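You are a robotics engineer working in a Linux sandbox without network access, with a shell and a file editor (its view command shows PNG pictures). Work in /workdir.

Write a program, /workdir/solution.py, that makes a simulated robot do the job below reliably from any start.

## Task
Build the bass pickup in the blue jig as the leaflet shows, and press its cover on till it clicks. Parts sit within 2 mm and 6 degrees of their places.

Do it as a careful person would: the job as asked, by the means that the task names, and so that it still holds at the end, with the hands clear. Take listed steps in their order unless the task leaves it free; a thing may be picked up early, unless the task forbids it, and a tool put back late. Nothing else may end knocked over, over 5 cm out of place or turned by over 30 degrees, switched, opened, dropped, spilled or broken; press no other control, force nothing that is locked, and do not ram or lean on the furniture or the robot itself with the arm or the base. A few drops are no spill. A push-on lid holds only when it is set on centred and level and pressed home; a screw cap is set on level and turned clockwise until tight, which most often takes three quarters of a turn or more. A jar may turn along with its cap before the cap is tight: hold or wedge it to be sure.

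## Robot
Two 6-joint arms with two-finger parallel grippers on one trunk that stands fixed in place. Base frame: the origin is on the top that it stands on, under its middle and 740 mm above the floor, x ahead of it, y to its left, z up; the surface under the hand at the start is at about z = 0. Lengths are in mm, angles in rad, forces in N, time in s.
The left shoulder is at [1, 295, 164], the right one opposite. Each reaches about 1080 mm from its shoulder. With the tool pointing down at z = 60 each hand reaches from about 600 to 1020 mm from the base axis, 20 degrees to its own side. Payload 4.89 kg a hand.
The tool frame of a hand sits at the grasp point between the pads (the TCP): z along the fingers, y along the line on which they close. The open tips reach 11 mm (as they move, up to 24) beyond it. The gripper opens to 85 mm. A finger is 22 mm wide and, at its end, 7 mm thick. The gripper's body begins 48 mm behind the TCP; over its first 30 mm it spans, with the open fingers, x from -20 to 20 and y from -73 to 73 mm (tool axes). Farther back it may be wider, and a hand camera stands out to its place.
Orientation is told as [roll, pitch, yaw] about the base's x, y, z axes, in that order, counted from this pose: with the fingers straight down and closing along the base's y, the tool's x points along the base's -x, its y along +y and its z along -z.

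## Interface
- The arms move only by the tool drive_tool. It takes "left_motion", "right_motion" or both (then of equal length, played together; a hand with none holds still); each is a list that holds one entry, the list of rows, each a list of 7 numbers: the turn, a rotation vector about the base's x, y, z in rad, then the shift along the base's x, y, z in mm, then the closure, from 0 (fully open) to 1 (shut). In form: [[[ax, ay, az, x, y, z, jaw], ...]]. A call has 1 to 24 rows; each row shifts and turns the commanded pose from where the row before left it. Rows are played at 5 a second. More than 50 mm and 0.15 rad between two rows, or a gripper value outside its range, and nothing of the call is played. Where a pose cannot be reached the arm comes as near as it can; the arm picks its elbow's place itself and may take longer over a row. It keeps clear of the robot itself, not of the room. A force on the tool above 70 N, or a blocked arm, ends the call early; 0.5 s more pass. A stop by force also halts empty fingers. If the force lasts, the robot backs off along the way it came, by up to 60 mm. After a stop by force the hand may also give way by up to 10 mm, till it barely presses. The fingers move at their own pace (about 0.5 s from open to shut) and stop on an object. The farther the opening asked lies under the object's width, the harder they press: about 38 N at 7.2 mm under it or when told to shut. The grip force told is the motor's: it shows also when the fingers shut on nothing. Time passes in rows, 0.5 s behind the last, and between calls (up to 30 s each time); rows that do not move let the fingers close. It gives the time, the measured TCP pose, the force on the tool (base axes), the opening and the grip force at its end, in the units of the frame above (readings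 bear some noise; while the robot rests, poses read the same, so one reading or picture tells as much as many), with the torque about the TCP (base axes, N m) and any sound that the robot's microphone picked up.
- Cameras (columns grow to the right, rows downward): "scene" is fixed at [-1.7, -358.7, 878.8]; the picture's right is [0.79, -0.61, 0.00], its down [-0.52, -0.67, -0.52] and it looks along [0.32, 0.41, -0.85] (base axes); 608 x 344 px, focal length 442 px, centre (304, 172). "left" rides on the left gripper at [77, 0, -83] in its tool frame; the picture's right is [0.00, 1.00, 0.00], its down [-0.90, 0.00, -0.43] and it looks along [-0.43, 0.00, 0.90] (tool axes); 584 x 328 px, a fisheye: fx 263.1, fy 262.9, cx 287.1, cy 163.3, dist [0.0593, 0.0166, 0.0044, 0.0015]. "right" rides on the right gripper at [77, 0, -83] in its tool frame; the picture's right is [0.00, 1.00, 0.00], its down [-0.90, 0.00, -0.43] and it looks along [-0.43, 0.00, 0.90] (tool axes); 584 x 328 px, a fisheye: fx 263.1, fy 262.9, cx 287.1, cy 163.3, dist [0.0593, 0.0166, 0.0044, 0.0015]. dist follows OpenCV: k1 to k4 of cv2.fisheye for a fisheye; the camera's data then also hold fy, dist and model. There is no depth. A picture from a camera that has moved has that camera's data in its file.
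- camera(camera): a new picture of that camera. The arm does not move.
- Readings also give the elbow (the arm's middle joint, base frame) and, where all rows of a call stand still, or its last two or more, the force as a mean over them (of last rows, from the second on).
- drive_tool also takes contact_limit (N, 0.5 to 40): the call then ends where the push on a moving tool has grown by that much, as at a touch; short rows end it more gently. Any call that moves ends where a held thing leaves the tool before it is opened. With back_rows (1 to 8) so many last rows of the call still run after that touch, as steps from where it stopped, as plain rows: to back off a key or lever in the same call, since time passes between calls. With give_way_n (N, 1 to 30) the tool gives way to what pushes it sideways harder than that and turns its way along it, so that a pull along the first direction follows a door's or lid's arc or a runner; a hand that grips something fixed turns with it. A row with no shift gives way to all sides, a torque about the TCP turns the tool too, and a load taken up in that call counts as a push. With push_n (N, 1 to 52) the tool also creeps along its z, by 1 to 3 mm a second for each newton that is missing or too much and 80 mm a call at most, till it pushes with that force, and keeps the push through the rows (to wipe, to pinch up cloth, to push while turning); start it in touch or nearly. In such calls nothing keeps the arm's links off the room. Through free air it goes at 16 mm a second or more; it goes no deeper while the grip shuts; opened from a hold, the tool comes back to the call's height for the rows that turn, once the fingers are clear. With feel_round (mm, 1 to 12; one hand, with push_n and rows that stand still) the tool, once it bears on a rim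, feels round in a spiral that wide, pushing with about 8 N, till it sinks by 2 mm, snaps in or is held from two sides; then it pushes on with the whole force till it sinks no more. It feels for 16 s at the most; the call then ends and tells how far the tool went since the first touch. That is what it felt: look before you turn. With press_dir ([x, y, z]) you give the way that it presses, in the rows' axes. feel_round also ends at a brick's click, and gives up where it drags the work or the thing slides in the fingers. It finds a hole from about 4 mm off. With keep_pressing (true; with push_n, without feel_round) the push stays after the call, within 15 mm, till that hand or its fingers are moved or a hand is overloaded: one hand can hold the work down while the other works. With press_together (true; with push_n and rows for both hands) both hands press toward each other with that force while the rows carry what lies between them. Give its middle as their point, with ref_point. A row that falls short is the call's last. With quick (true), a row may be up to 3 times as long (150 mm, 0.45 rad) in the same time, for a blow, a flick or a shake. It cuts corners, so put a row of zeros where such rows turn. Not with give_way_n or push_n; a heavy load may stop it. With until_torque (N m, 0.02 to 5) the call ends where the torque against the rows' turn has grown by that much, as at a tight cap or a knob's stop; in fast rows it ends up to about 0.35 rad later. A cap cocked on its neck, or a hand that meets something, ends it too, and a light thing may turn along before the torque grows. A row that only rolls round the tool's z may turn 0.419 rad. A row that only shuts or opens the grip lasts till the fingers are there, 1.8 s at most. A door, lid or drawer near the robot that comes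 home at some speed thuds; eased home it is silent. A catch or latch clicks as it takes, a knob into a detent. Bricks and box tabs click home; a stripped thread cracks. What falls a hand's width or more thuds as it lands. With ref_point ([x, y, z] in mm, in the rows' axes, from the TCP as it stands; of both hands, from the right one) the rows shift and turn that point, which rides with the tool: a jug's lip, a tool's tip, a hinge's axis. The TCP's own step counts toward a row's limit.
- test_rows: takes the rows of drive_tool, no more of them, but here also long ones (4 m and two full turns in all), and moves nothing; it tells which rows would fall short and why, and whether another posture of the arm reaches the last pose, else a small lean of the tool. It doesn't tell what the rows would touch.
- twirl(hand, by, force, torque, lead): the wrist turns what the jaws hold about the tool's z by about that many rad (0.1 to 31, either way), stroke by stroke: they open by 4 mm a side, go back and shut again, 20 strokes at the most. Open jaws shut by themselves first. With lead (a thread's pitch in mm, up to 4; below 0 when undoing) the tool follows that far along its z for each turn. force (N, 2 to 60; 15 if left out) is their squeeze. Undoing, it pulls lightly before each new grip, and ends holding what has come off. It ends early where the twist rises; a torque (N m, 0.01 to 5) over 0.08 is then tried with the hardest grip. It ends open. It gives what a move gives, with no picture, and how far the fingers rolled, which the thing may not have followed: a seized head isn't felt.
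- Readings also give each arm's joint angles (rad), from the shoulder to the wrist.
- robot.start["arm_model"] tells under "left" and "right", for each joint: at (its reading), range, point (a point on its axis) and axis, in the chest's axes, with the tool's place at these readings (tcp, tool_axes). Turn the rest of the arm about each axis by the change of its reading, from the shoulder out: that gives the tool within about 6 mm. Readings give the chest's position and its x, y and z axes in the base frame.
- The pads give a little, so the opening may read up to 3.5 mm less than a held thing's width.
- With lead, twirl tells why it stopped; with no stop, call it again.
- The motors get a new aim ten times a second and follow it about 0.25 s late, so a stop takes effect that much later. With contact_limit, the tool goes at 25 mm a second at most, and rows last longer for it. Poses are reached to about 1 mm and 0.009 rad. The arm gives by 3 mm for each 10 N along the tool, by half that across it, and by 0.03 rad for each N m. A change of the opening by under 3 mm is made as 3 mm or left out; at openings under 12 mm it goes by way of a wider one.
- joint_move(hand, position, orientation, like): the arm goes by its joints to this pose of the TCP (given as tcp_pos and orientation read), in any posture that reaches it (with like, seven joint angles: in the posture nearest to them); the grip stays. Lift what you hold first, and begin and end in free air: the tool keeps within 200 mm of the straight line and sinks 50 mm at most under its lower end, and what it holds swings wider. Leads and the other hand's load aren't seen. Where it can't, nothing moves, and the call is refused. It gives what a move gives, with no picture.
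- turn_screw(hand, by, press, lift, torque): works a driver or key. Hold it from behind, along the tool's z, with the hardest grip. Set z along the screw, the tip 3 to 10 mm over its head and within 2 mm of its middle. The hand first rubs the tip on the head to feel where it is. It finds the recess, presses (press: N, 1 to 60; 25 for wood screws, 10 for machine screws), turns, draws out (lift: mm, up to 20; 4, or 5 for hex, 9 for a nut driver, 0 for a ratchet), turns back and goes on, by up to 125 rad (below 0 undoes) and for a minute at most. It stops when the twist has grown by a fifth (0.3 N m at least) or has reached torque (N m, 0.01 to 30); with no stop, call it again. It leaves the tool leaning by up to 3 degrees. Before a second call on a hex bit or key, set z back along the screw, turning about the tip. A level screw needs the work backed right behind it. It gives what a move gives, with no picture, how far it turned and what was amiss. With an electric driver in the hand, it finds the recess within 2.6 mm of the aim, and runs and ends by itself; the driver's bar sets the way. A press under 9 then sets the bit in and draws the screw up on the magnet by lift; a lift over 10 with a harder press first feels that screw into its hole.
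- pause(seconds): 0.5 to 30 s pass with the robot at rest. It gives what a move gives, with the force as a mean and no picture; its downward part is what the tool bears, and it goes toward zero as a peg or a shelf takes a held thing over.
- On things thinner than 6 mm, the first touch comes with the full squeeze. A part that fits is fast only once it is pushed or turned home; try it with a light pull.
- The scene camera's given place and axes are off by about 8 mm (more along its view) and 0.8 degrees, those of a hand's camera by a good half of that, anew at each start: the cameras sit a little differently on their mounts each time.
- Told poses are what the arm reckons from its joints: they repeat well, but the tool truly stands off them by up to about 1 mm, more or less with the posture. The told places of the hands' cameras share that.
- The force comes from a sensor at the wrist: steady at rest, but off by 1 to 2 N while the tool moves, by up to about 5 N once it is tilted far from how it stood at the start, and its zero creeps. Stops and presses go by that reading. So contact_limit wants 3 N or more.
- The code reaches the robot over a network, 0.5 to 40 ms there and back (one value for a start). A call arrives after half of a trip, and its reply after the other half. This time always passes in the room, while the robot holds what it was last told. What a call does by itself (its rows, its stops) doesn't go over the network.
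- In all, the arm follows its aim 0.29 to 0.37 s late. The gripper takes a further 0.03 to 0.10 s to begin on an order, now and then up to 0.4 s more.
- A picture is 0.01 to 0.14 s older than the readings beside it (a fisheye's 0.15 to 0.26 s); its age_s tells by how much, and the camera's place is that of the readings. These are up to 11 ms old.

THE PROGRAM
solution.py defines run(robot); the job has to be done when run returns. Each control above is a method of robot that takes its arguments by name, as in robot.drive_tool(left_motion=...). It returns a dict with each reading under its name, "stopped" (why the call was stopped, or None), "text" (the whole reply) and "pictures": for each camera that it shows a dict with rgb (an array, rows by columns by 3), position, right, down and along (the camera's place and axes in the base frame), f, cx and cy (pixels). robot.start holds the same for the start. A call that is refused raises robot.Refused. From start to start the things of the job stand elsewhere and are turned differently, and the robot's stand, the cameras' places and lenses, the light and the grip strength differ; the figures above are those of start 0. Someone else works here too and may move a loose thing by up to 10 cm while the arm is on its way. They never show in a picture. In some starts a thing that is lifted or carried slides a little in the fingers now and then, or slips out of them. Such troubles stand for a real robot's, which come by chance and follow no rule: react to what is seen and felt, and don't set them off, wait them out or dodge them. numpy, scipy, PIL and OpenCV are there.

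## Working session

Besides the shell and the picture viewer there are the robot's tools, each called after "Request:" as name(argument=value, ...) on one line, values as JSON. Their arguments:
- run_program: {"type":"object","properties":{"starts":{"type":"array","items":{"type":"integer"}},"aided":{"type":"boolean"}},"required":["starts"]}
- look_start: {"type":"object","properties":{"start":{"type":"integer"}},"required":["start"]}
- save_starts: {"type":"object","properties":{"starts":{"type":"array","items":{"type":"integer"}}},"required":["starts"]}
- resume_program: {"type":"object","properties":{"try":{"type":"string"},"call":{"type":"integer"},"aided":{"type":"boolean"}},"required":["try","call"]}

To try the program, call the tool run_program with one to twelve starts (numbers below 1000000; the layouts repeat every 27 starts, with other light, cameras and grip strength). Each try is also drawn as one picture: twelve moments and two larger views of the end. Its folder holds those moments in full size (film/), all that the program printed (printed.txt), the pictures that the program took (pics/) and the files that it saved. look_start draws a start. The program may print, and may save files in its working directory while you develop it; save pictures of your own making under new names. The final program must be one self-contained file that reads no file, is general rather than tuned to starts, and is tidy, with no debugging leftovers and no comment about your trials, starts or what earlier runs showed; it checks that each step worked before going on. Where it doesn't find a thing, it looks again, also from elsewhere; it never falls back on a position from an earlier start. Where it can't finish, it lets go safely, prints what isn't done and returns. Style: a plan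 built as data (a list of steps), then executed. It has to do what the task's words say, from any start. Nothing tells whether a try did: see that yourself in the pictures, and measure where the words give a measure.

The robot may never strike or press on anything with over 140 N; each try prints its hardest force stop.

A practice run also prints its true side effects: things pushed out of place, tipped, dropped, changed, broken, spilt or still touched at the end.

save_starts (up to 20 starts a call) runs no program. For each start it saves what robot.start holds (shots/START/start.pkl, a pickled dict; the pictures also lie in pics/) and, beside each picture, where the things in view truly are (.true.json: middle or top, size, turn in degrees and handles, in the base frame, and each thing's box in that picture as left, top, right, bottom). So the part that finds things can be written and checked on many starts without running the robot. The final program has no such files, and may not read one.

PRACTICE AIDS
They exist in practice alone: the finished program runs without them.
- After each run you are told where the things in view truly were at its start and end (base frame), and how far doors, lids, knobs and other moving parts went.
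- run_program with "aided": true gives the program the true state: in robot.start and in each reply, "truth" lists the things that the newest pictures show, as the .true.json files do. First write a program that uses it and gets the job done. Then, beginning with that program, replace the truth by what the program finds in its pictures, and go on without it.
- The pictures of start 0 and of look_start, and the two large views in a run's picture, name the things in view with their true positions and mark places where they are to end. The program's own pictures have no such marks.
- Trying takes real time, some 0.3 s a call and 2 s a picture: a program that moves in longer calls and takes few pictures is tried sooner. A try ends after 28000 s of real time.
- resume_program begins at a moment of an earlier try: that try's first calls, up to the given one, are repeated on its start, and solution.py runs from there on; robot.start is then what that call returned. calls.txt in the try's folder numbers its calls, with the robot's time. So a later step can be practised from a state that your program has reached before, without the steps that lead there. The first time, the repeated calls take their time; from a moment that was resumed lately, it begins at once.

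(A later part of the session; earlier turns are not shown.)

```bash
cd /workdir && cat src/4_finding.py src/5_grips.py
```

```text
# ---------------------------------------------------------------- finding things in pictures

# How far a thing may be from a guess, along and about its own axes.
LYING_LEVEL = (2.5, 2.5, 0.3, 0.003, 0.003, 0.04)
LYING_ASKEW = (3, 3, 3, 0.12, 0.08, 0.05)


def views_of(thing, views, others=(), most=4):
    """The pictures that show a thing best."""
    def worth(view):
        return len(visible_edges(thing, view, others)[0]) / norm(view.eye - thing.position) ** 2
    ranked = sorted(((worth(view), k) for k, view in enumerate(views)), reverse=True)
    return [views[k] for value, k in ranked[:most] if value > 0.15 * ranked[0][0]]


def colour_of(thing, view, others):
    points = apply(thing.frame, thing.shape.face)
    points = points[view.shows(points, [other for other in others if other is not thing])]
    return np.median(view.sample(view.project(points)[None])[0], 0) if len(points) > 3 else None


def has_its_colour(thing, views, others=()):
    """Whether a thing's top has the right colour in any picture; glare may spoil it in some."""
    for colour in (colour_of(thing, view, others) for view in views):
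        if colour is not None:
            red, green, blue = np.log(colour + 10)
            grey = abs(red - blue) < 0.3
            if {JIG: blue - red > 0.25, PLATE: green - blue > 0.62 and red - green < 0.5 * (green - blue),
                    SPACER: grey and colour[1] > 120, COVER: colour[1] < 100}.get(thing.shape, grey):
                return True
    return False


def pin_down(thing, views, others):
    """Fit a thing to pictures as lying level, or askew where they clearly show it so."""
    home_in(thing, views, LYING_LEVEL, others, tries=250)
    fit([thing], views, LYING_LEVEL, others)
    level = agreement([thing], views, others)
    if level < 0.85 and thing.shape is not JIG:
        askew = Thing(thing.shape, thing.frame)
        home_in(askew, views, LYING_ASKEW, others, rounds=5)
        fit([askew], views, LYING_ASKEW, others)
        if agreement([askew], views, others) > level + 0.12:
            thing.frame = askew.frame


def find_parts(shape, views, others, count, feet):
    """Up to so many more things of a shape that lie more or less level in the pictures, at one of
    several heights; the first of these is the likeliest."""
    guesses = [(merit, Thing(shape, place), view) for view in views
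               for merit, place in match_outline(shape, view, Chart(view.middle()[:2], (190, 190), 1.5), feet[0])]
    found, tried = [], []
    for _, thing, view in sorted(guesses, key=lambda guess: -guess[0]):
        known = [*others, *found]
        if len(found) == count or len(tried) > count + 8:
            break
        taken = tried + [other.position for other in known if other.shape is shape or feet[0] < JIG.high[2] / 2]
        if any(norm(thing.position[:2] - place[:2]) < 8 for place in taken) or not has_its_colour(thing, [view], known):
            continue
        tried.append(thing.position)
        near = views_of(thing, views, known)
        way = (view.eye - thing.position) / (view.eye[2] - thing.position[2] - shape.face[0, 2])
        frames = np.array([frame(*way * (foot - feet[0])) @ thing.frame for foot in feet])
        thing.frame = frames[support(thing, frames, near, known, 2.0).argmax()]
        pin_down(thing, near, known)
        if tilt_of(thing.frame) < 0.45 and agreement([thing], near, known) > 0.6 and has_its_colour(thing, near, known):
            found.append(thing)
    return found


def in_rack_hole(trays, points, radius):
    return (norm(apply(inv(trays.frame), points)[:, None, :2] - RACK_HOLES, axis=2) < radius).any(1)


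def ground(grounds, points):
    """The height of what lies under points: the bench or one of the grounds. The first of these is
    the trays, whose rack has holes."""
    height = np.zeros(len(points))
    for thing in grounds:
        local, boxes = apply(inv(thing.frame), points)[:, None, :2], thing.shape.boxes
        over = ((local > boxes[:, 0, :2]) & (local < boxes[:, 1, :2])).all(2)
        height = np.maximum(height, (over * (boxes[:, 1, 2] + thing.position[2])).max(1))
    return np.where(in_rack_hole(grounds[0], points, POLE_RADIUS + 1) & (height < RACK_TOP + 1), TRAY_TOP, height)


def resting(grounds, things, places, attitudes):
    """The frames of pole pieces at level places and in attitudes (tilt and its bearing), let down
    to the ground. Those that would stick in something or topple over are left out."""
    turns = Rotation.from_euler("yz", attitudes).as_matrix()
    frames = np.tile(np.eye(4), (len(places), len(turns), 1, 1))
    frames[..., :3, :3], frames[..., :2, 3] = turns, places[:, None]
    frames = frames.reshape(-1, 4, 4)
    half, radius = POLE_LONG / 2, POLE_RADIUS
    upright, flat = frames[:, 2, 2] > 0.9999, frames[:, 2, 2] < 0.01
    foot = np.c_[radius * ~upright, np.zeros(len(frames)), -half * ~flat]
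    foot = frames[:, :3, 3] + np.einsum("nij,nj->ni", frames[:, :3, :3], foot)
    frames[:, 2, 3] = ground(grounds, foot) - foot[:, 2]
    outline = np.vstack([ring(0, 0, z, radius, 6, (-0.52, 5.76))[:, :3] for z in (-half, 0, half)]
                        + [[(radius, 0, z) for z in np.linspace(-half, half, 9)], [(0, 0, -half)]])
    points = apply(frames, outline)
    gap = gaps(points.reshape(-1, 3), [grounds[0], *things], 3.0).reshape(points.shape[:2])
    gap = np.minimum(gap, points[..., 2])
    across = ((points - frames[:, None, :3, 3])[..., :2] * (foot - frames[:, :3, 3])[:, None, :2]).sum(2) <= 0
    propped = upright | flat | ((gap < 1) & across & (points[..., 2] > points[..., 2].min(1)[:, None] + 3)).any(1)
    racked = in_rack_hole(grounds[0], apply(frames, [(0, 0, -half)])[:, 0], 2.5) & (frames[:, 2, 2] > 0.9)
    return frames[((gap.min(1) > -1) & propped) | racked]


def pole_merit(frames, views, things, blur):
    """How well pole pieces at many frames would lie on the pictures' edges, from -1 to 1. Their top
    rim, lower rim and flanks count, and for those that lie, the streaks of the mirrored room."""
    half = POLE_LONG / 2
    streaks = [line((x, y, -half), (x, y, half), 6, 3) for x, y, *_ in ring(0, 0, 0, POLE_RADIUS, 8, (-1.2, 1.2))]
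    edges = np.vstack([POLE.edges] + streaks)
    rims, flanks = edges[:, 5] == 0, (edges[:, 5] != 0) & (edges[:, 0] == 0)
    kinds = np.array([rims & (edges[:, 2] > 0), rims & (edges[:, 2] < 0), flanks, ~rims & ~flanks])
    upright, lying = np.array([(0.55, 0.13, 0.32, 0), (0.28, 0.22, 0.28, 0.22)]) @ (kinds / kinds.sum(1, keepdims=True))
    shares = lying + (upright - lying) * frames[:, 2, 2:3] ** 2
    total, weights = np.zeros(len(frames)), np.zeros(len(frames))
    for view in views:
        away = norm(frames[:, :3, 3] - view.eye, axis=1)
        weight = (150 / away) ** 2 * (away < 340) * view.shows(frames[:, :3, 3], things)
        for batch in np.array_split(np.flatnonzero(weight), np.count_nonzero(weight) // 20000 + 1):
            if len(batch):
                _, pixels, normals = trace(view, facing(POLE, frames[batch], view.eye), edges)
                total[batch] += weight[batch] * (edge_support(view, pixels, normals, blur) * shares[batch]).sum(1)
        weights += weight
    return total / (weights + 0.25)


def busy_places(views, grounds, things, chart):
    """For each place of a chart, how much the pictures show edges that run more than one way."""
    points = chart.points(0)
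    points[..., 2] = np.maximum(ground(grounds, points.reshape(-1, 3)).reshape(points.shape[:2]) + 4, 11)
    total, weights = 0, 0.15
    for view in views:
        edges = view.edge_map(0)
        busy = cv2.GaussianBlur(norm(edges, axis=2), (0, 0), 5) - norm(view.edge_map(5), axis=2)
        away = norm(points - view.eye, axis=2)
        weight = (150 / away) ** 2 * (away < 340) * view.shows(points.reshape(-1, 3), things).reshape(away.shape)
        total, weights = total + weight * np.sqrt(view.sample(view.project(points), busy).clip(0)), weights + weight
    return total / weights


def attitude_of(place):
    return tilt_of(place), np.arctan2(place[1, 2], place[0, 2])


def pin_down_pole(place, views, grounds, things):
    """The best frame for a pole piece near a guess, and its merit."""
    for size in (1, 0.35):
        tilt, bearing = attitude_of(place)
        steps = size * np.linspace(-1, 1, 5)
        tilts = [tilt] if tilt < 0.05 or tilt > 1.55 else np.clip(tilt + 0.16 * steps, 0.2, 1.35)
        attitudes = list(itertools.product(tilts, [0] if tilt < 0.05 else bearing + 0.2 * steps))
        places = Chart(place[:2, 3], (1.5 * size, 1.5 * size), 0.5 * size).points(0)[..., :2].reshape(-1, 2)
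        frames = np.vstack([[place], resting(grounds, things, places, attitudes)])
        merits = pole_merit(frames, views, things, 0.8)
        place = frames[merits.argmax()]
    return merits.max(), place


def find_poles(views, grounds, things, chart, count):
    """Up to so many pole pieces within a chart, however they stand, lean or lie, with their merits."""
    views = [view.without(grounds, things) for view in views]
    busy = ndimage.grey_closing(busy_places(views, grounds, things, chart), int(18 / chart.cell))
    places = chart.points(0)[busy >= max(0.35, np.sort(busy.ravel())[-min(1500, busy.size)])][:, :2]
    attitudes = [(tilt, turn * np.pi * k / number) for k in range(18) for tilt, turn, number in (
        (0, 0, 1), (0.33, 2, 8), (0.6, 2, 12), (0.87, 2, 16), (1.14, 2, 16), (np.pi / 2, 1, 12)) if k < number]
    frames = resting(grounds, things, places, attitudes)
    merits = pole_merit(frames, views, things, 1.2)
    found = []
    while len(frames) and merits.max() > 0.11 and len(found) < count + 6:
        near = norm(frames[:, :3, 3] - frames[merits.argmax(), :3, 3], axis=1) < 9.5
        kinds = np.digitize(frames[:, 2, 2], [0.01, 0.9999])
        fits = [pin_down_pole(frames[np.where(near & (kinds == kind), merits, -1).argmax()], views, grounds, things)
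                for kind in set(kinds[near])]
        merit, place = max(fits, key=lambda item: item[0] - 0.04 * (0.01 < item[1][2, 2] < 0.9999))
        found.append((merit, Thing(POLE, place)))
        rest = ~near & (norm(frames[:, :3, 3] - place[:3, 3], axis=1) > 9.5)
        frames, merits = frames[rest], merits[rest]
    return sorted(found, key=lambda item: -item[0])


def find_cloth(views, bench):
    """The room that the red cloth may take, as far as no picture shows it empty."""
    cell = 12.0
    chart, heights = Chart(bench.position[:2], (360, 660), cell), np.arange(cell / 2, 175, cell)
    points = np.stack([chart.points(z) for z in heights], 2)
    red, clear = np.zeros(points.shape[:3]), np.zeros(points.shape[:3], bool)
    for view in views:
        mask = ndimage.binary_opening(view.redness(), np.ones((5, 5)))
        mask = ndimage.binary_fill_holes(ndimage.binary_closing(np.pad(mask, 20, "edge"), iterations=8))[20:-20, 20:-20]
        seen = view.shows(points.reshape(-1, 3)).reshape(red.shape)
        pixels = view.project(points).reshape(len(chart.xs), -1, 2)
        hit = view.sample(pixels, mask.astype(np.float32)).reshape(red.shape) > 0.5
        red, clear = red + (seen & hit), clear | (seen & ~hit)
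    labels, count = ndimage.label(np.logical_and.accumulate((red >= 2) & ~clear, 2))
    if not count:
        return []
    body = labels == np.bincount(labels.ravel())[1:].argmax() + 1
    boxes = [box(chart.xs[i] + np.array([-cell, cell]) / 2, chart.ys[np.flatnonzero(body[i, :, k])[[0, -1]]],
                 (0, heights[k] + cell))
             for i in range(len(chart.xs)) for k in range(0, len(heights), 2) if body[i, :, k].any()]
    return [Thing(Shape("cloth", boxes), np.eye(4))] if boxes else []


def lettering(jig, side, views, others):
    """How much white lettering one long side of the jig shows; None if no picture shows that side."""
    points = apply(jig.frame, skin([box(50, (50.3 * side,) * 2, (6, 14))], 0.7))
    def frontal(view):
        toward = view.eye - points.mean(0)
        return side * toward @ jig.frame[:3, 1] / norm(toward) ** 2 * view.shows(points[::9], others).mean() ** 3
    view = max(views, key=frontal)
    if frontal(view) < 1 / 900:
        return None
    red = view.sample(view.project(points[view.shows(points, others)])[None])[0, :, 0]
    return np.log((np.percentile(red, 90) + 10) / (np.percentile(red, 20) + 10))
# ---------------------------------------------------------------- choosing grips

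# `direct` tells whether a part so held may go straight to its seat; `feel`, whether the finger tips
# are to feel for what it lies on.
Grasp = namedtuple("Grasp", "cost hand width opening direct feel")
HOVER = 45.0            # how far short of a thing the hand stops to look at it
GRIP_DEPTHS = {PLATE: (4.0, 2.8, PLATE_THICK), SPACER: (4.5,), MAGNET: (3.0,), COIL: (5.0,), COVER: (11.0, 7.0)}
HALF_TURNS = (np.eye(4), frame(yaw=np.pi))
POLE_REACH = tip_reach(2 * POLE_RADIUS)
STEEPEST = 1.1          # how far the hand leans to take a lying pole piece by its end


def flat_grasps(thing):
    """Sets of ways to take a flat part across its width. It is held near its top, so that the
    fingers leave room for its neighbours in the jig."""
    shape, width = thing.shape, width_of(thing.shape)
    for (rank, depth), aside, turn in itertools.product(enumerate(GRIP_DEPTHS[shape]), (0, -6, 6, -12, 12, -20, 20), HALF_TURNS):
        hand = thing.frame @ frame(x=aside, z=shape.face[0, 2] - depth + tip_reach(width)) @ turn
        yield [Grasp(2 * rank + abs(aside) / 5 + (play < 8), hand, width, width + play, True, depth <= PLATE_THICK)
               for play in (12, 6.5)]


def foot_room(x, z, slant):
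    """How high the finger tips would stay over the bench if they stood a pole piece on it, whose
    middle lies at x and z from theirs. Nil at a slant at which the rest of the hand would not."""
    return (POLE_LONG / 2 - 11 * abs(np.sin(slant)) - x * np.sin(slant) - z * np.cos(slant)) * (-1.1 < slant < 0.62)


def pole_grasps(pole):
    """Sets of ways to take a pole piece, one for each attitude of the hand. Best is a grip from above
    on an upright one; next, one by which it can be stood up; last, one by which to lay it elsewhere:
    across it or by both its ends."""
    tilt, bearing = attitude_of(pole.frame)
    upright = tilt < 0.05
    x, z = (ticks.ravel() for ticks in np.meshgrid(np.arange(-16, 16.1), np.arange(-8, 4, 0.5)))
    along = np.linspace(-POLE_LONG / 2, POLE_LONG / 2, 77)
    if upright:
        attitudes = itertools.product(np.arange(16) * np.pi / 8, (0, -0.2, 0.2, 0.45, 0.7))
    else:
        attitudes = itertools.product((bearing, bearing + np.pi), np.arange(-0.6, STEEPEST + 0.05, 0.1))
    for yaw, pitch in attitudes:
        slant = wrap(tilt * np.cos(yaw - bearing) - pitch, np.pi)
        on_pad = (abs(x[:, None] + along * np.sin(slant)) < 10) & (z[:, None] + along * np.cos(slant) > 1)
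        contact, foot = POLE_LONG * on_pad.mean(1), foot_room(x, z, slant)
        direct = upright & (abs(slant) < 0.25) & (foot > 10.5)
        costs = np.select([contact < 3, direct, foot > 2, contact > 6],
                          [np.inf, 6 * abs(slant) + abs(contact - 4.2) + 0.2 * abs(x) + 0.3 * (14 - foot).clip(0),
                           10 + 3 * abs(slant) + (6 - contact).clip(0) + (5 - foot).clip(0) + 0.1 * abs(x),
                           26 + 4 * abs(pitch) + 0.3 * (14 - contact).clip(0) + 0.1 * abs(x)], np.inf)
        attitude = frame(*pole.position, pitch=pitch, yaw=yaw)
        yield [Grasp(costs[k] + (play < 8), attitude @ nudge([-x[k], 0, POLE_REACH - z[k], 0, 0, 0]),
                     2 * POLE_RADIUS, 2 * POLE_RADIUS + play, direct[k], False)
               for k in np.argsort(costs)[:30 if upright else 250] if costs[k] < np.inf for play in (11, 6.5)]
    for side, pitch in itertools.product(SIDES if tilt > 1.5 else (), (0, -0.25, 0.25, 0.5, 0.75)):
        attitude = frame(*pole.position, pitch=pitch, yaw=bearing + side * np.pi / 2)
        yield [Grasp(34 + 4 * abs(pitch) + 0.3 * abs(aside) + high + (play < 8),
                     attitude @ frame(x=aside, z=POLE_REACH + high - 3), POLE_LONG, POLE_LONG + play, False, False)
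               for aside in (0, -4, 4, -8, 8) for high in (0, 1, 2) for play in (11, 6.5)]


def backed(pose, by):
    """A hand's pose drawn back along its fingers."""
    return np.r_[spot(frame(*pose), (0, 0, by)), pose[3:]]


def roomy_grasps(thing, others):
    """Of each set of ways to take a thing, the best for which the hand has room."""
    found = []
    near, close = ([other for other in others if gaps(thing.position[None], [other], far)[0] < far] for far in (330, 90))
    for grasps in filter(None, pole_grasps(thing) if thing.shape is POLE else flat_grasps(thing)):
        tips = np.array([apply(grasp.hand, swept_tips(grasp.width, grasp.opening)) for grasp in grasps])
        rooms = gaps(tips.reshape(-1, 3), close, 8.0).reshape(len(grasps), -1).min(1)
        roomy = [grasp._replace(cost=grasp.cost + 6 / (1 + max(room, 0)))
                 for grasp, room in zip(grasps, rooms) if room > (-1.0 if grasp.feel else 0.4)]
        for grasp in sorted(roomy, key=lambda grasp: grasp.cost)[:4]:
            points = hand_skin(grasp.opening)
            points = points[points[:, 2] > 9 - POLE_REACH]
            if gaps(apply(grasp.hand, np.vstack([points, points + [0, 0, HOVER / 2]])), near, 8.0).min() > 1:
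                found.append(grasp)
                break
    return found
```

```bash
cd /workdir && cat src/6_scout.py
```

```text
# ---------------------------------------------------------------- looking round

# Where to look, in the bench's frame: x, y, the camera's distance, the hand's yaw and pitch.
TOUR = [(-70, 205, 200, 0, 0.25), (60, 215, 230, 0, 0), (40, 220, 230, -1.57, 0.1),
        (40, -120, 210, -1.57, 0.25), (-110, -130, 200, -1.57, 0.25), (-150, -190, 200, 0, 0.25),
        (-210, -320, 220, 0, 0.5), (-130, -310, 200, 0, 0.25), (-120, -270, 210, 1.57, 0.25),
        (40, -250, 230, 1.57, 0.25), (10, -280, 230, 0, 0.1), (70, -190, 220, 0, 0)]
SWEEP = [(-190, 40, 0), (-80, 60, 1.57), (50, 60, 0), (50, 180, 1.57), (-70, 190, 0), (-190, 170, 1.57),
         (-190, 310, 0), (-70, 310, 1.57), (60, 310, 0), (60, 430, 1.57), (-70, 430, 0), (-190, 430, 1.57)]
ROUND_THE_JIG = [(190, 0, 0), (190, -0.9, 0.5), (170, -1.9, 0.1), (190, -2.6, 0.4), (190, 0.9, 0.5), (170, 1.9, 0.1)]
STOCK = {COVER: 1, PLATE: 1, SPACER: 2, COIL: 2, MAGNET: 2, POLE: 10}

# How far a thing may be from where it was, along and about its own axes.
ON_THE_BENCH = (2.0, 2.0, 0.5, 0.002, 0.002, 0.02)
IN_ITS_PLAY = np.array([0.6, 0.6, 1e-4, 1e-6, 1e-6, 0.007])


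class Scout:
    """Takes the pictures and keeps track of where the jig and the parts are."""

    def __init__(self, robot):
        self.rig = Rig(robot)
        self.arm = self.rig.arms["right"]
        self.built = {}
        self.views = []
        self.mishaps = []       # places at which a part could not be taken

    def look(self):
        self.views = self.views[-45:] + [self.rig.look(self.arm)]
        return self.views[-1]

    def look_at(self, point, distance, yaw=None, pitch=0.25):
        """A list of one picture of a point, or of none if the hand cannot get there."""
        yaw = self.arm.aim[5] if yaw is None else yaw
        return [self.look()] if self.rig.face(self.arm, point, distance, yaw, pitch) else []

    def screens(self, *but):
        """What may hide something from a camera."""
        things = self.rig.loose + self.rig.body + [self.rig.leaflet]
        return [thing for thing in things if thing not in but and thing.shape.name != "cloth"]

    def stock(self, shape):
        """The things of a shape that are known to lie about."""
        return [thing for thing in self.rig.loose if thing.shape is shape and thing not in self.built.values()]

    def missing(self, shape):
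        return STOCK[shape] - sum(thing.shape is shape for thing in self.rig.loose)

    def find_bench(self):
        rig, pictures = self.rig, self.rig.robot.start["pictures"]
        views = [View(pictures["scene"])] + [View(pictures[name], arm) for name, arm in rig.arms.items()]
        for name in ("left", "right"):
            rig.park(rig.arms[name])
        place = find_trays(views)
        if place is None:
            views = [View(rig.robot.camera(camera="scene")["pictures"]["scene"])]
            place = find_trays(views + [rig.look(arm) for arm in rig.arms.values()])
        if place is None:
            raise Trouble("the trays are nowhere to be seen")
        rig.set_bench(place)

    def find_jig(self):
        """The jig's frame, give or take half a turn."""
        bench, views = self.rig.bench.frame, []
        chart = Chart(spot(bench, (-60, 0, 0))[:2], (260, 300), 3)
        screens = [self.rig.leaflet, *self.rig.body]
        for x, y in ((-20, 0), (-70, 120), (-70, -120), (-150, 0), (40, 120), (40, -120)):
            for view in self.look_at(spot(bench, (x, y, 0)), 300, 0.0):
                view.fingers += [copy.copy(self.arm.held)] if self.arm.held else []
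                views.append(view)
                place = find_blue_jig(views, chart, screens)
                if place is not None:
                    return place
        raise Trouble("the jig is nowhere to be seen")

    def use(self, arm):
        """Go on with an arm, after calibrating its camera on the jig if that is not done yet."""
        self.arm, jig = arm, self.built["jig"]
        if arm.calibrated:
            return
        views = [view for distance, yaw, pitch in ROUND_THE_JIG
                 for view in self.look_at(spot(jig.frame, (0, 0, 25)), distance, yaw, pitch)]
        target, others = Thing(JIG, levelled(jig.frame)), self.screens(jig)
        calibrate(arm, [view.blueness() for view in views], [target], others, (24, 20, 16, 12, 8, 6, 5, 5))
        calibrate(arm, views, [target], others, (4, 3, 2.5, 2, 1.5, 1.25))
        if agreement([target], views, others) < 0.7:
            raise Trouble(f"the {arm.name} camera could not be calibrated")
        shift(list(self.built.values()), target.frame)
        arm.calibrated = True

    def tour(self):
        return [view for x, y, distance, yaw, pitch in TOUR
                for view in self.look_at(spot(self.rig.bench.frame, (x, y, TRAY_TOP)), distance, yaw, pitch)]

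    def grounds(self, point):
        """What a pole piece at a point may lie on."""
        on_jig = gaps(np.array([point]), [self.built["jig"]], 60.0)[0] < 35
        return [self.rig.bench] + [thing for thing in self.built.values() if on_jig and thing.shape is not POLE]

    def inspect(self, pole, views=()):
        """Take a close look at a pole piece from two sides. Tells whether it is one."""
        others = self.screens(pole)
        pole.views = views_of(pole, views, others, 2) + [
            view for yaw in (0, 1.57) for view in self.look_at(pole.position, 150, yaw_of(self.rig.bench.frame) + yaw, -0.1)]
        found = find_poles(pole.views, self.grounds(pole.position), others, Chart(pole.position[:2], (12, 12), 1.5), 1)
        if not found or found[0][0] < 0.17:
            return False
        pole.frame = found[0][1].frame
        return True

    def take_stock(self, shape, views, chart, on_jig=False):
        """Add the things of a shape that the pictures show and that are not known yet."""
        if shape is POLE:
            grounds = self.grounds(self.built["jig"].position) if on_jig else [self.rig.bench]
            for merit, pole in find_poles(views, grounds, self.screens(), chart, self.missing(POLE)):
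                doubts = sum(norm(pole.position - place) < 7 for place in self.mishaps)
                sure = merit > 0.3 and tilt_of(pole.frame) < 0.05 and len(views) >= len(TOUR) / 2 and not doubts
                if self.missing(POLE) > 0 and doubts < 3 and (sure or self.inspect(pole, views)):
                    self.rig.loose.append(pole)
            return
        low = [TRAY_TOP, 0.0, BLOCK_TOP] if shape in (COIL, COVER) else [BLOCK_TOP, TRAY_TOP, 0.0]
        for feet in ([foot + np.array([0, -4, 4]) for foot in (34, 45, 23)] if on_jig else [low, [3, 0, 6, 20]]):
            if self.missing(shape):
                self.rig.loose += find_parts(shape, views, self.screens(), self.missing(shape), feet)

    def face_the_label(self):
        """Turn the jig's frame so that its lettered side is toward -y, as in the leaflet."""
        jig = self.built["jig"]
        for side in (None, *SIDES):
            if side:
                self.look_at(spot(jig.frame, (0, 50 * side, 10)), 180, yaw_of(jig.frame) - side * np.pi / 2, -0.3)
            front, back = (lettering(jig, side, self.views, self.screens(jig)) for side in SIDES)
            if front is not None or back is not None:
                if (0.22 if front is None else front) < (0.22 if back is None else back):
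                    jig.frame = jig.frame @ HALF_TURNS[1]
                return

    def survey(self):
        """Find the bench and the jig, calibrate the camera on them, and find the parts."""
        rig = self.rig
        self.find_bench()
        jig = self.built["jig"] = Thing(JIG, self.find_jig())
        rig.loose.append(jig)
        self.use(self.arm)
        views = self.tour()
        place = find_trays(self.views)
        trays = Thing(TRAYS, rig.bench.frame if place is None else place)
        home_in(trays, views, (4, 4, 0, 0, 0, 0.015), [jig], tries=300)
        calibrate(self.arm, self.views, [jig, trays], [], (3, 2.5, 2, 1.5, 1.25))
        rig.set_bench(trays.frame)
        rig.loose += find_cloth(views, trays)
        self.face_the_label()
        for shape in STOCK:
            self.take_stock(shape, views, Chart(spot(trays.frame, (-50, -220, 0))[:2], (240, 190), 2))

    def search(self, shape, point):
        """Look for the missing things of a shape at a point, round it, and at last all over the bench."""
        views, (x0, y0, _) = [], point
        on_jig = len(self.grounds([x0, y0, 0])) > 1
        for reach, stops in ((50, [(-30, 0, 0), (20, 35, 1.57), (20, -35, -1.57)]),
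                             (170, [(90, 0, 0), (0, -90, -1.57), (-90, 0, 0), (0, 90, 1.57)])):
            views += [view for x, y, yaw in stops for view in self.look_at([x0 + x, y0 + y, 8 + 22 * on_jig], 190, yaw)]
            for high in {on_jig, False}:
                if self.missing(shape):
                    self.take_stock(shape, views, Chart((x0, y0), (reach, reach), 2), high)
            if not self.missing(shape):
                return
        for side in sorted(SIDES, key=lambda side: -side * (y0 - self.rig.bench.position[1])):
            views = [view for x, y, yaw in SWEEP
                     for view in self.look_at(spot(self.rig.bench.frame, (x, y * side, 0)), 230, yaw * side)]
            self.take_stock(shape, views, Chart(spot(self.rig.bench.frame, (-50, 240 * side, 0))[:2], (290, 300), 2))
            if not self.missing(shape):
                return

    def confirm(self, thing):
        """Whether a thing still lies where it did; its frame is fitted to a new picture."""
        others, before, view = self.screens(thing), thing.frame, self.look()
        if thing.shape is POLE:
            grounds = self.grounds(thing.position)
            blind = [each.without(grounds, others) for each in (view, *thing.views)]
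            if pin_down_pole(before, blind[:1], grounds, others)[0] < 0.12:
                return False
            thing.frame = pin_down_pole(before, blind, grounds, others)[1]
            return True
        home_in(thing, [view], (1.2, 1.2, 0.2, 0, 0, 0.02), others, tries=200)
        fit([thing], [view], (2, 2, 0.3, 0.004, 0.004, 0.03), others, expected=before)
        return agreement([thing], [view], others) > 0.6

    def refit(self, view, play):
        """Fit the jig and what is built in it to a picture: all as one, then the parts within a
        share of their play. Tells whether the jig still stands there."""
        jig, *parts = self.built.values()
        others, before = self.screens(), jig.frame
        fit([jig, *parts], [view], ON_THE_BENCH, others, expected=levelled(before))
        if agreement([jig, *parts], [view], others) < 0.4:
            shift([jig, *parts], before)
            return False
        if parts:
            fit(parts, [view], play * IN_ITS_PLAY, others)
        return True

    def follow_jig(self):
        """Find the jig again after it has been moved."""
        before, place = self.built["jig"].frame, self.find_jig()
        turn = HALF_TURNS[int(place[:3, 0] @ before[:3, 0] < 0)]
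        shift(list(self.built.values()), place @ turn)
```

```bash
cd /workdir && cat src/7_job.py src/8_plan.py
```

```text
# ---------------------------------------------------------------- handling the parts

LONGEST_DROP = 7.6      # a part is let go no higher over its seat than this
SNAP_FORCE = 36.0
ATTEMPTS = 9
LEFT_TRAY = (PLATE, SPACER, MAGNET)
TAMP_OPENINGS = {SPACER: 10.0, COVER: 38.0}
# How far a part may be from where it is thought to be, along and about its own axes.
IN_THE_HAND = (1.0, 0.4, 0.5, 0.005, 0.008, 0.006)
POLE_IN_HAND = (2.0, 0.25, 0.4, 0.005, 0.03, 1e-4)
SLID_IN_HAND = (3.0, 0.3, 2.0, 0.005, 0.08, 0.005)
# Where to try, along and across the seat, as long as a flat part bears on a rim.
TRIES = [(0, 0), (0, 0), (0.8, 0), (-0.8, 0), (0, 0.7), (0, -0.7), (1.6, 0), (-1.6, 0)]


class Job(Scout):
    """Moves the parts into the jig."""

    def __init__(self, robot):
        super().__init__(robot)
        self.failed = []        # the hand's frames in grasps that came to nothing
        self.part = None        # the part at work, until it is known to rest somewhere

    # ------------------------------------------------ taking

    def go_to_grasp(self, thing):
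        """Bring a hand over a thing for the best grasp in reach. Tells that grasp, or None."""
        rig = self.rig
        grasps = roomy_grasps(thing, rig.obstacles(thing))
        for arm in rig.arms.values():
            choices = [(grasp.cost + 0.3 * abs(pose[5] - arm.aim[5]) + 15 * self.failures(grasp), grasp, pose)
                       for grasp in grasps for pose in rig.windings(arm, grasp.hand)]
            for _, grasp, pose in sorted(choices, key=lambda choice: choice[0]):
                if rig.reaches(arm, pose) and rig.reaches(arm, backed(pose, HOVER)):
                    self.use(arm)
                    if rig.travel(arm, backed(pose, HOVER), grasp.opening, then=[pose, raised(pose, 40)]):
                        return grasp
        return None

    def failures(self, grasp):
        """How often a grasp much like this one has failed."""
        changes = [step_between(grasp.hand, hand @ turn) for hand in self.failed for turn in HALF_TURNS]
        return sum(norm(change[:3]) < 5 and norm(change[3:]) < 0.15 for change in changes)

    def take(self, thing, grasp):
        """Look once more, go down to a thing, grip it and lift it."""
        rig, arm, before, name = self.rig, self.arm, thing.frame, thing.shape.name
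        self.failed.append(grasp.hand)
        if not self.confirm(thing):
            raise Trouble(f"the {name} is no longer where it was")
        change = frame(*(thing.position - before[:3, 3])) if thing.shape is POLE else thing.frame @ inv(before)
        pose = pose_of(change @ grasp.hand @ frame(y=-arm.middle), arm.aim[5])
        rig.drive(arm, backed(pose, 25))
        if rig.creep(arm, backed(pose, 7), force=5, step=5):
            rig.creep(arm, backed(pose, -2 * grasp.feel))
        if norm(rig.pose(arm)[:3] - pose[:3]) > 2.2:
            rig.drive(arm, backed(arm.aim, 25), step=8)
            raise Trouble(f"the hand met something before it got to the {name}")
        rig.set_opening(arm, grasp.width - 8)
        if not grasp.width - 4 < rig.width(arm) < grasp.width + 1.5:
            rig.set_opening(arm, grasp.opening)
            raise Trouble(f"the fingers missed the {name}")
        self.hold(thing, grasp.width)
        self.failed.pop()
        rig.drive(arm, raised(arm.aim, 8), step=3)
        rig.drive(arm, raised(arm.aim, 32), step=12)

    def hold(self, thing, width):
        """Note that the hand holds a thing: the pads bring it to their middle and square to them."""
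        arm = self.arm
        grip = inv(frame(*self.rig.pose(arm))) @ thing.frame
        pitch = np.arctan2(grip[0, 2], grip[2, 2]) if thing.shape is POLE else np.arctan2(-grip[2, 0], grip[0, 0])
        turn = {"roll": np.pi / 2} if width == POLE_LONG else {"pitch": wrap(pitch, np.pi)}
        arm.held, arm.span, thing.views = thing, width, []
        arm.grip = arm.taken = frame(grip[0, 3], arm.middle, grip[2, 3], **turn)

    def release(self):
        rig, arm = self.rig, self.arm
        pressing = max(rig.force(arm)[2] - 1, 0)
        if pressing > 2:
            rig.drive(arm, raised(arm.aim, pressing / 3.3), step=1.5)
        arm.held = None
        rig.drive(arm, arm.aim, opening=arm.span + 8, settle=1)
        rig.drive(arm, backed(arm.aim, 12), step=4)
        rig.drive(arm, raised(arm.aim, 18))

    def way_to_rest(self):
        """How to put the held thing on the bench, a pole piece upright if the grip allows. Tells the
        frames of the thing and of the hand, and of the hand as it will take the thing again."""
        arm = self.arm
        if arm.held.shape is not POLE:
            return np.eye(4), inv(arm.grip), inv(arm.grip)
        (x, _, z), axis = arm.grip[:3, 3], arm.grip[:3, 2]
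        if arm.span != POLE_LONG and foot_room(x, z + POLE_REACH, np.arctan2(axis[0], axis[2])) > 1.5:
            standing = frame(z=POLE_LONG / 2)
            return standing, standing @ inv(arm.grip), frame(z=POLE_LONG - 5 + POLE_REACH)
        lying = frame(z=POLE_RADIUS, yaw=np.pi / 2 * (arm.span == POLE_LONG))
        low = -z + POLE_LONG / 2 * abs(axis[2]) + POLE_RADIUS * norm(axis[:2])
        return (lying @ frame(pitch=np.pi / 2), frame(x=-x, z=max(low, POLE_REACH)),
                lying @ frame(pitch=STEEPEST) @ frame(x=-5, z=POLE_REACH + 3))

    def set_down(self):
        """Put what the hand holds on a free place of the bench, where it is easy to take again."""
        rig, arm, thing = self.rig, self.arm, self.arm.held
        rest, hand, again = self.way_to_rest()
        others = [other for other in rig.obstacles() if other.shape is not BENCH_TOP]
        outline, points = apply(rest, skin(thing.shape.boxes, 10)), hand_skin(arm.span + 12)
        spots = apply(rig.bench.frame, [(x, y, 0) for x in range(-200, 120, 25) for y in range(-210, 211, 30)])
        places = [frame(x, y, yaw=yaw_of(rig.bench.frame) + turn * np.pi / 4)
                  for x, y, _ in spots[gaps(spots, others, 40.0) > 24] for turn in range(8)]
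        choices = [(norm(pose[:2] - arm.aim[:2]) + norm(place[:3, 3] - rig.bench.position) + 30 * abs(pose[5] - arm.aim[5]),
                    pose, place) for place in places for pose in rig.windings(arm, place @ hand)]
        for _, pose, place in sorted(choices, key=lambda choice: choice[0]):
            next_grip = pose_of(place @ again, pose[5])
            poses = [pose, raised(pose, 48), backed(next_grip, HOVER), next_grip]
            if (gaps(apply(place, outline), others).min() > 18 and rig.clearance(points, poses, others) > 6
                    and rig.travel(arm, raised(pose, 48), then=poses)):
                rig.creep(arm, raised(pose, 6), step=6)
                rig.creep(arm, raised(pose, -4), force=3, step=0.7)
                thing.frame = frame(*(rig.pose(arm) - pose)[:2]) @ place @ rest
                return self.release()
        rig.creep(arm, raised(arm.aim, -arm.aim[2]), force=3, step=3)
        self.release()

    # ------------------------------------------------ placing

    def seat_of(self, step):
        return self.built[step.host].frame @ frame(*step.offset)

    def seat_poses(self, step):
        """The poses in which the hand would hold its part in its seat, the nearest first."""
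        arm, seat = self.arm, self.seat_of(step)
        poses = [pose for turn in HALF_TURNS for pose in self.rig.windings(arm, seat @ turn @ inv(arm.grip))]
        return sorted(poses, key=lambda pose: abs(pose[5] - arm.aim[5]))

    def lowest(self, pose):
        """How near to such a pose the hand may go before a finger would touch what is built."""
        points = swept_tips(self.arm.span, self.arm.span + 8)
        return next(height for height in np.arange(0, 99, 0.5)
                    if self.rig.clearance(points, [raised(pose, height)], self.built.values()) > 0.7)

    def headroom(self, step):
        """How high over its seat a part passes everything that is built."""
        top = max(thing.position[2] + thing.shape.high[2] for thing in self.built.values())
        return top - self.seat_of(step)[2, 3] - step.shape.low[2]

    def hover(self, step, seated):
        """Where to stop over the jig before going down to a pose. A pole piece stops over the jig's
        bare margin, against whose blue its outline shows."""
        pose = raised(seated, self.headroom(step) + 22)
        if step.shape is POLE:
            jig, seat = self.built["jig"].frame, self.seat_of(step)[:3, 3]
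            ahead, side = np.sign([frame(*seated)[:3, 0] @ jig[:3, 0], spot(inv(jig), seat)[1]])
            pose[:2] += (spot(jig, (-45 * ahead, 41 * side, 0)) - seat)[:2]
        return pose

    def go_over_seat(self, step):
        """Carry the part to the jig. Tells whether the grip on it allows to seat it."""
        rig, arm = self.rig, self.arm
        return any(rig.reaches(arm, pose) and self.lowest(pose) < LONGEST_DROP
                   and rig.travel(arm, self.hover(step, pose), then=[raised(pose, 20), pose])
                   for pose in self.seat_poses(step))

    def gauge_pole(self):
        """Fit the outline of the pole piece in the hand to a new picture, which is returned."""
        arm, view = self.arm, self.look()
        outline = Thing(POLE_OUTLINE, view.hand @ arm.grip)
        shifts = np.arange(-4, 4.1, 0.25)
        frames = np.array([view.hand @ frame(x=x) @ arm.grip for x in shifts])
        merits = support(outline, frames, [view], [], 0.7) * np.exp(-0.5 * (shifts / 5) ** 2)
        outline.frame = frames[merits.argmax()]
        fit([outline], [view], POLE_IN_HAND, reaches=(1.5, 1.25, 1.25))
        arm.held.frame, arm.grip = outline.frame, inv(view.hand) @ outline.frame
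        return view

    def watch_grip(self):
        """Fit the flat part in the hand to a new picture, which is returned. If it seems to have slid,
        it is sought anew with the help of a second picture that has another background."""
        arm, view = self.arm, self.look()
        held = arm.held
        held.frame = view.hand @ arm.grip
        fit([held], [view], IN_THE_HAND, expected=view.hand @ arm.taken)
        arm.grip = inv(view.hand) @ held.frame
        if agreement([held], [view]) > 0.62:
            arm.middle += 0.3 * (arm.grip[1, 3] - arm.middle)
            return view
        self.rig.drive(arm, arm.aim + [9, 9, 18, 0, 0, 0], settle=2)
        earlier, view = copy.copy(view), self.look()
        earlier.told, earlier.fingers = view.told, view.fingers
        held.frame = view.hand @ arm.grip
        slid = Thing(held.shape, held.frame)
        home_in(slid, [earlier, view], SLID_IN_HAND, rounds=5)
        fit([slid], [earlier, view], SLID_IN_HAND, expected=held.frame)
        self.slide = (agreement([held], [earlier, view]), agreement([slid], [earlier, view]), inv(view.hand) @ slid.frame)
        if agreement([slid], [earlier, view]) > agreement([held], [earlier, view]) + 0.15:
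            held.frame = slid.frame
            arm.grip = arm.taken = inv(view.hand) @ slid.frame
        return view

    def sight(self, step, view):
        """Fit the jig and the host of a step's part to a picture. Tells whether the jig is still there."""
        if not self.refit(view, 0.4):
            return False
        if step.host != "jig":
            fit([self.built[step.host]], [view], 0.3 * IN_ITS_PLAY, self.screens())
        return True

    def insert(self, step, aside):
        """Lower the part into its seat as far as the fingers may go. Tells whether it went in."""
        rig, arm = self.rig, self.arm
        seated = self.seat_poses(step)[0]
        seated[:3] += self.seat_of(step)[:3, :2] @ aside
        lowest = max(self.lowest(seated) - 1, -1.0)
        rig.drive(arm, raised(seated, step.entry + 4), step=2)
        if rig.creep(arm, raised(seated, step.entry + 2.5), step=0.5):
            rig.creep(arm, raised(seated, step.entry - 2), force=5, step=0.4)
        if step.shape is POLE and rig.pose(arm)[2] > seated[2] + step.entry - 1.6:
            rig.drive(arm, arm.aim, settle=2, push_n=7, feel_round=3.5, press_dir=[0, 0, -1])
        for force in (5, 8, 11):
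            if rig.pose(arm)[2] < seated[2] + max(lowest, 0) + 1.5:
                break
            rig.creep(arm, np.r_[arm.aim[:2], seated[2] + lowest, arm.aim[3:]], force=force, step=1)
        return rig.pose(arm)[2] < seated[2] + min(step.entry - 1.3, LONGEST_DROP)

    def snap(self):
        """Press the cover down till it clicks."""
        self.rig.creep(self.arm, raised(self.arm.aim, -16), force=SNAP_FORCE)

    def tamp(self, step):
        """Press a part home with the finger tips, rubbing it round if it stands a little proud of its
        seat. Tells whether it ends at the right height."""
        rig, arm, shape = self.rig, self.arm, step.shape
        opening = TAMP_OPENINGS.get(shape, 0.0)
        hand = self.seat_of(step) @ frame(z=shape.face[0, 2] + tip_reach(opening))
        flush = min((pose for turn in HALF_TURNS for pose in rig.windings(arm, hand @ turn)),
                    key=lambda pose: abs(pose[5] - arm.aim[5]))
        rig.drive(arm, raised(flush, max(arm.aim[2] - flush[2], 24)), opening=opening, settle=2)
        rig.creep(arm, raised(flush, 10), force=5, step=5)
        self.felt = []
        for radius in (0, 1.5, 3):
            if radius:
                circle = np.c_[ring(0, 0, 0, radius, 12)[:, :3], np.zeros((12, 3))]
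                rig.drive(arm, *(arm.aim + circle), arm.aim, step=0.7, push_n=4)
            rig.creep(arm, np.r_[arm.aim[:2], flush[2] - 4, arm.aim[3:]], force=10, step=1.5)
            if shape is COVER and rig.pose(arm)[2] < flush[2] + 4:
                self.snap()
            proud = rig.pose(arm)[2] - flush[2]
            self.felt.append(proud)
            if not 1.6 < proud < 12:
                break
        rig.drive(arm, raised(arm.aim, 8), raised(arm.aim, 26), step=9)
        return abs(proud) < 1.6

    def looks_seated(self, step, thing):
        """Whether a new picture shows a part down in its seat."""
        self.rig.drive(self.arm, raised(self.arm.aim, 20), opening=JAW_SPAN, settle=2)
        view, others = self.look(), self.screens(thing)
        thing.frame = self.seat_of(step)
        self.refit(view, 1.0)
        seat = thing.frame = self.seat_of(step)
        if thing.shape is POLE:
            heights = np.arange(-2, 12, 0.5)
            merits = pole_merit(np.array([seat @ frame(z=z) for z in heights]), [view], [], 0.7)
            self.note = (merits.max(), heights[merits.argmax()])
            return merits.max() > 0.1 and heights[merits.argmax()] < 1.8
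        if thing.shape is not MAGNET:
            fit([thing], [view], IN_ITS_PLAY, others)
        self.note = agreement([thing], [view], others, 1.75)
        return self.note > 0.4 and (thing.shape is not MAGNET or has_its_colour(thing, [view], others))

    def check_seat(self, step, thing):
        """Whether a part that has been let go sits right, to the eye and to the touch."""
        if step.shape is POLE or (step.shape is COVER and self.rig.clicked):
            return self.looks_seated(step, thing) or self.tamp(step)
        return self.tamp(step) and self.looks_seated(step, thing)

    def place(self, step):
        """Seat the part that hangs over the jig, and let it go."""
        rig, arm, is_pole = self.rig, self.arm, step.shape is POLE
        watch = self.gauge_pole if is_pole else self.watch_grip
        if not self.sight(step, watch()):
            self.follow_jig()
            if not (self.go_over_seat(step) and self.sight(step, watch())):
                raise Trouble("the jig has been moved out of reach")
        if is_pole:
            rig.drive(arm, raised(self.seat_poses(step)[0], self.headroom(step) + 14), step=15)
        for aside in TRIES[:1] if is_pole else TRIES:
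            rig.creep(arm, raised(self.seat_poses(step)[0], step.entry + 6), force=6, step=5, settle=2)
            self.sight(step, self.look() if is_pole else watch())
            if self.insert(step, aside):
                rig.clicked = False
                if step.shape is COVER:
                    self.snap()
                return self.release()
        raise Trouble(f"the {step.shape.name} did not go in")

    # ------------------------------------------------ one step of the plan

    def fetch(self, step):
        """Bring a hand over a part for a step: first one that lies on the jig, else the handiest.
        Tells the part and the grasp."""
        def trouble(thing):
            on_jig = gaps(thing.position[None], [self.built["jig"]])[0] < 30 and thing.position[2] > 20
            return norm(thing.position - self.seat_of(step)[:3, 3]) + 500 * tilt_of(thing.frame) - 2000 * on_jig

        for search in (False, True):
            if search and self.missing(step.shape):
                self.search(step.shape, spot(self.rig.bench.frame, (0, 205 if step.shape in LEFT_TRAY else -205, 0)))
            for thing in sorted(self.stock(step.shape), key=trouble):
                grasp = self.go_to_grasp(thing)
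                if grasp:
                    return thing, grasp
        raise Stuck(f"there is no {step.shape.name} that a hand can take")

    def attempt(self, step):
        """Take a part and seat it, or put it down for a better grip. Tells whether it is seated."""
        thing, grasp = self.fetch(step)
        self.part = thing
        self.take(thing, grasp)
        if not (grasp.direct and self.go_over_seat(step)):
            self.set_down()
            if thing.shape is POLE and tilt_of(thing.frame) > 0.05 and not self.inspect(thing):
                raise Trouble("the pole piece has rolled away")
            self.part = None
            return False
        self.place(step)
        if not self.check_seat(step, thing):
            raise Trouble(f"the {step.shape.name} is not in its seat")
        return True

    def recover(self, step):
        """After a mishap, put the part down or find where it is. Tells whether that is in its seat."""
        rig, arm, thing = self.rig, self.arm, self.part
        point = thing.position
        rig.drive(arm, raised(arm.aim, 25), step=10)
        if arm.held:
            self.set_down()
            self.part = None
            return False
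        if norm(point[:2] - self.seat_of(step)[:2, 3]) < 20 and self.tamp(step):
            if self.looks_seated(step, thing) or step.shape is POLE:
                return True
        self.part = None
        self.mishaps.append(point)
        rig.loose.remove(thing)
        self.search(thing.shape, point)
        return False

    def build(self, step):
        """Fetch a part, put it in its seat and check it there; after a mishap, try again."""
        for _ in range(ATTEMPTS):
            try:
                if (self.part and self.recover(step)) or self.attempt(step):
                    self.built[step.name], self.part = self.part, None
                    return
            except Trouble as trouble:
                print(f"{step.name}: {trouble}")
        raise Stuck(f"the {step.name} could not be fitted")

    def withdraw(self):
        """Put down whatever is still held and take the hand clear of the work."""
        rig, arm = self.rig, self.arm
        if arm.held:
            with contextlib.suppress(Trouble):
                rig.drive(arm, raised(arm.aim, 25), step=10)
                self.set_down()
        with contextlib.suppress(Trouble):
            rig.park(arm)
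# ---------------------------------------------------------------- the plan

# A part's seat lies at an offset from its host; `entry` tells how far over it the two first meet.
Step = namedtuple("Step", "name shape host offset entry")
ROWS = {"far": ROW_Y, "near": -ROW_Y}
COIL_FOOT = PLATE_THICK + SPACER_THICK

PLAN = [
    Step("baseplate", PLATE, "jig", (0, 0, PLATE_SEAT), 6.0),
    *[Step(f"{row} spacer", SPACER, "baseplate", (0, y, PLATE_THICK), PIN_TOP - PLATE_THICK) for row, y in ROWS.items()],
    *[Step(f"{row} magnet", MAGNET, f"{row} spacer", (0, 0, 0), SPACER_THICK) for row in ROWS],
    *[Step(f"{row} coil", COIL, "baseplate", (0, y, COIL_FOOT), PIN_TOP - COIL_FOOT) for row, y in ROWS.items()],
    *[Step(f"{row} pole piece {k + 1}", POLE, f"{row} coil", (x, 0, POLE_LONG / 2), COIL_THICK + 1)
      for row in ROWS for k, x in enumerate(POLE_XS)],
    Step("cover", COVER, "baseplate", (0, 0, PLATE_THICK), 5.5),
]


def run(robot):
    job = Job(robot)
    try:
        job.survey()
        for step in PLAN:
            job.build(step)
    except (Trouble, Stuck, robot.Refused) as reason:
        print(f"Stopped: {reason}")
    finally:
        undone = [step.name for step in PLAN if step.name not in job.built]
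        print("Not done: " + ", ".join(undone) if undone else "The pickup is built and its cover is on.")
        job.withdraw()
```

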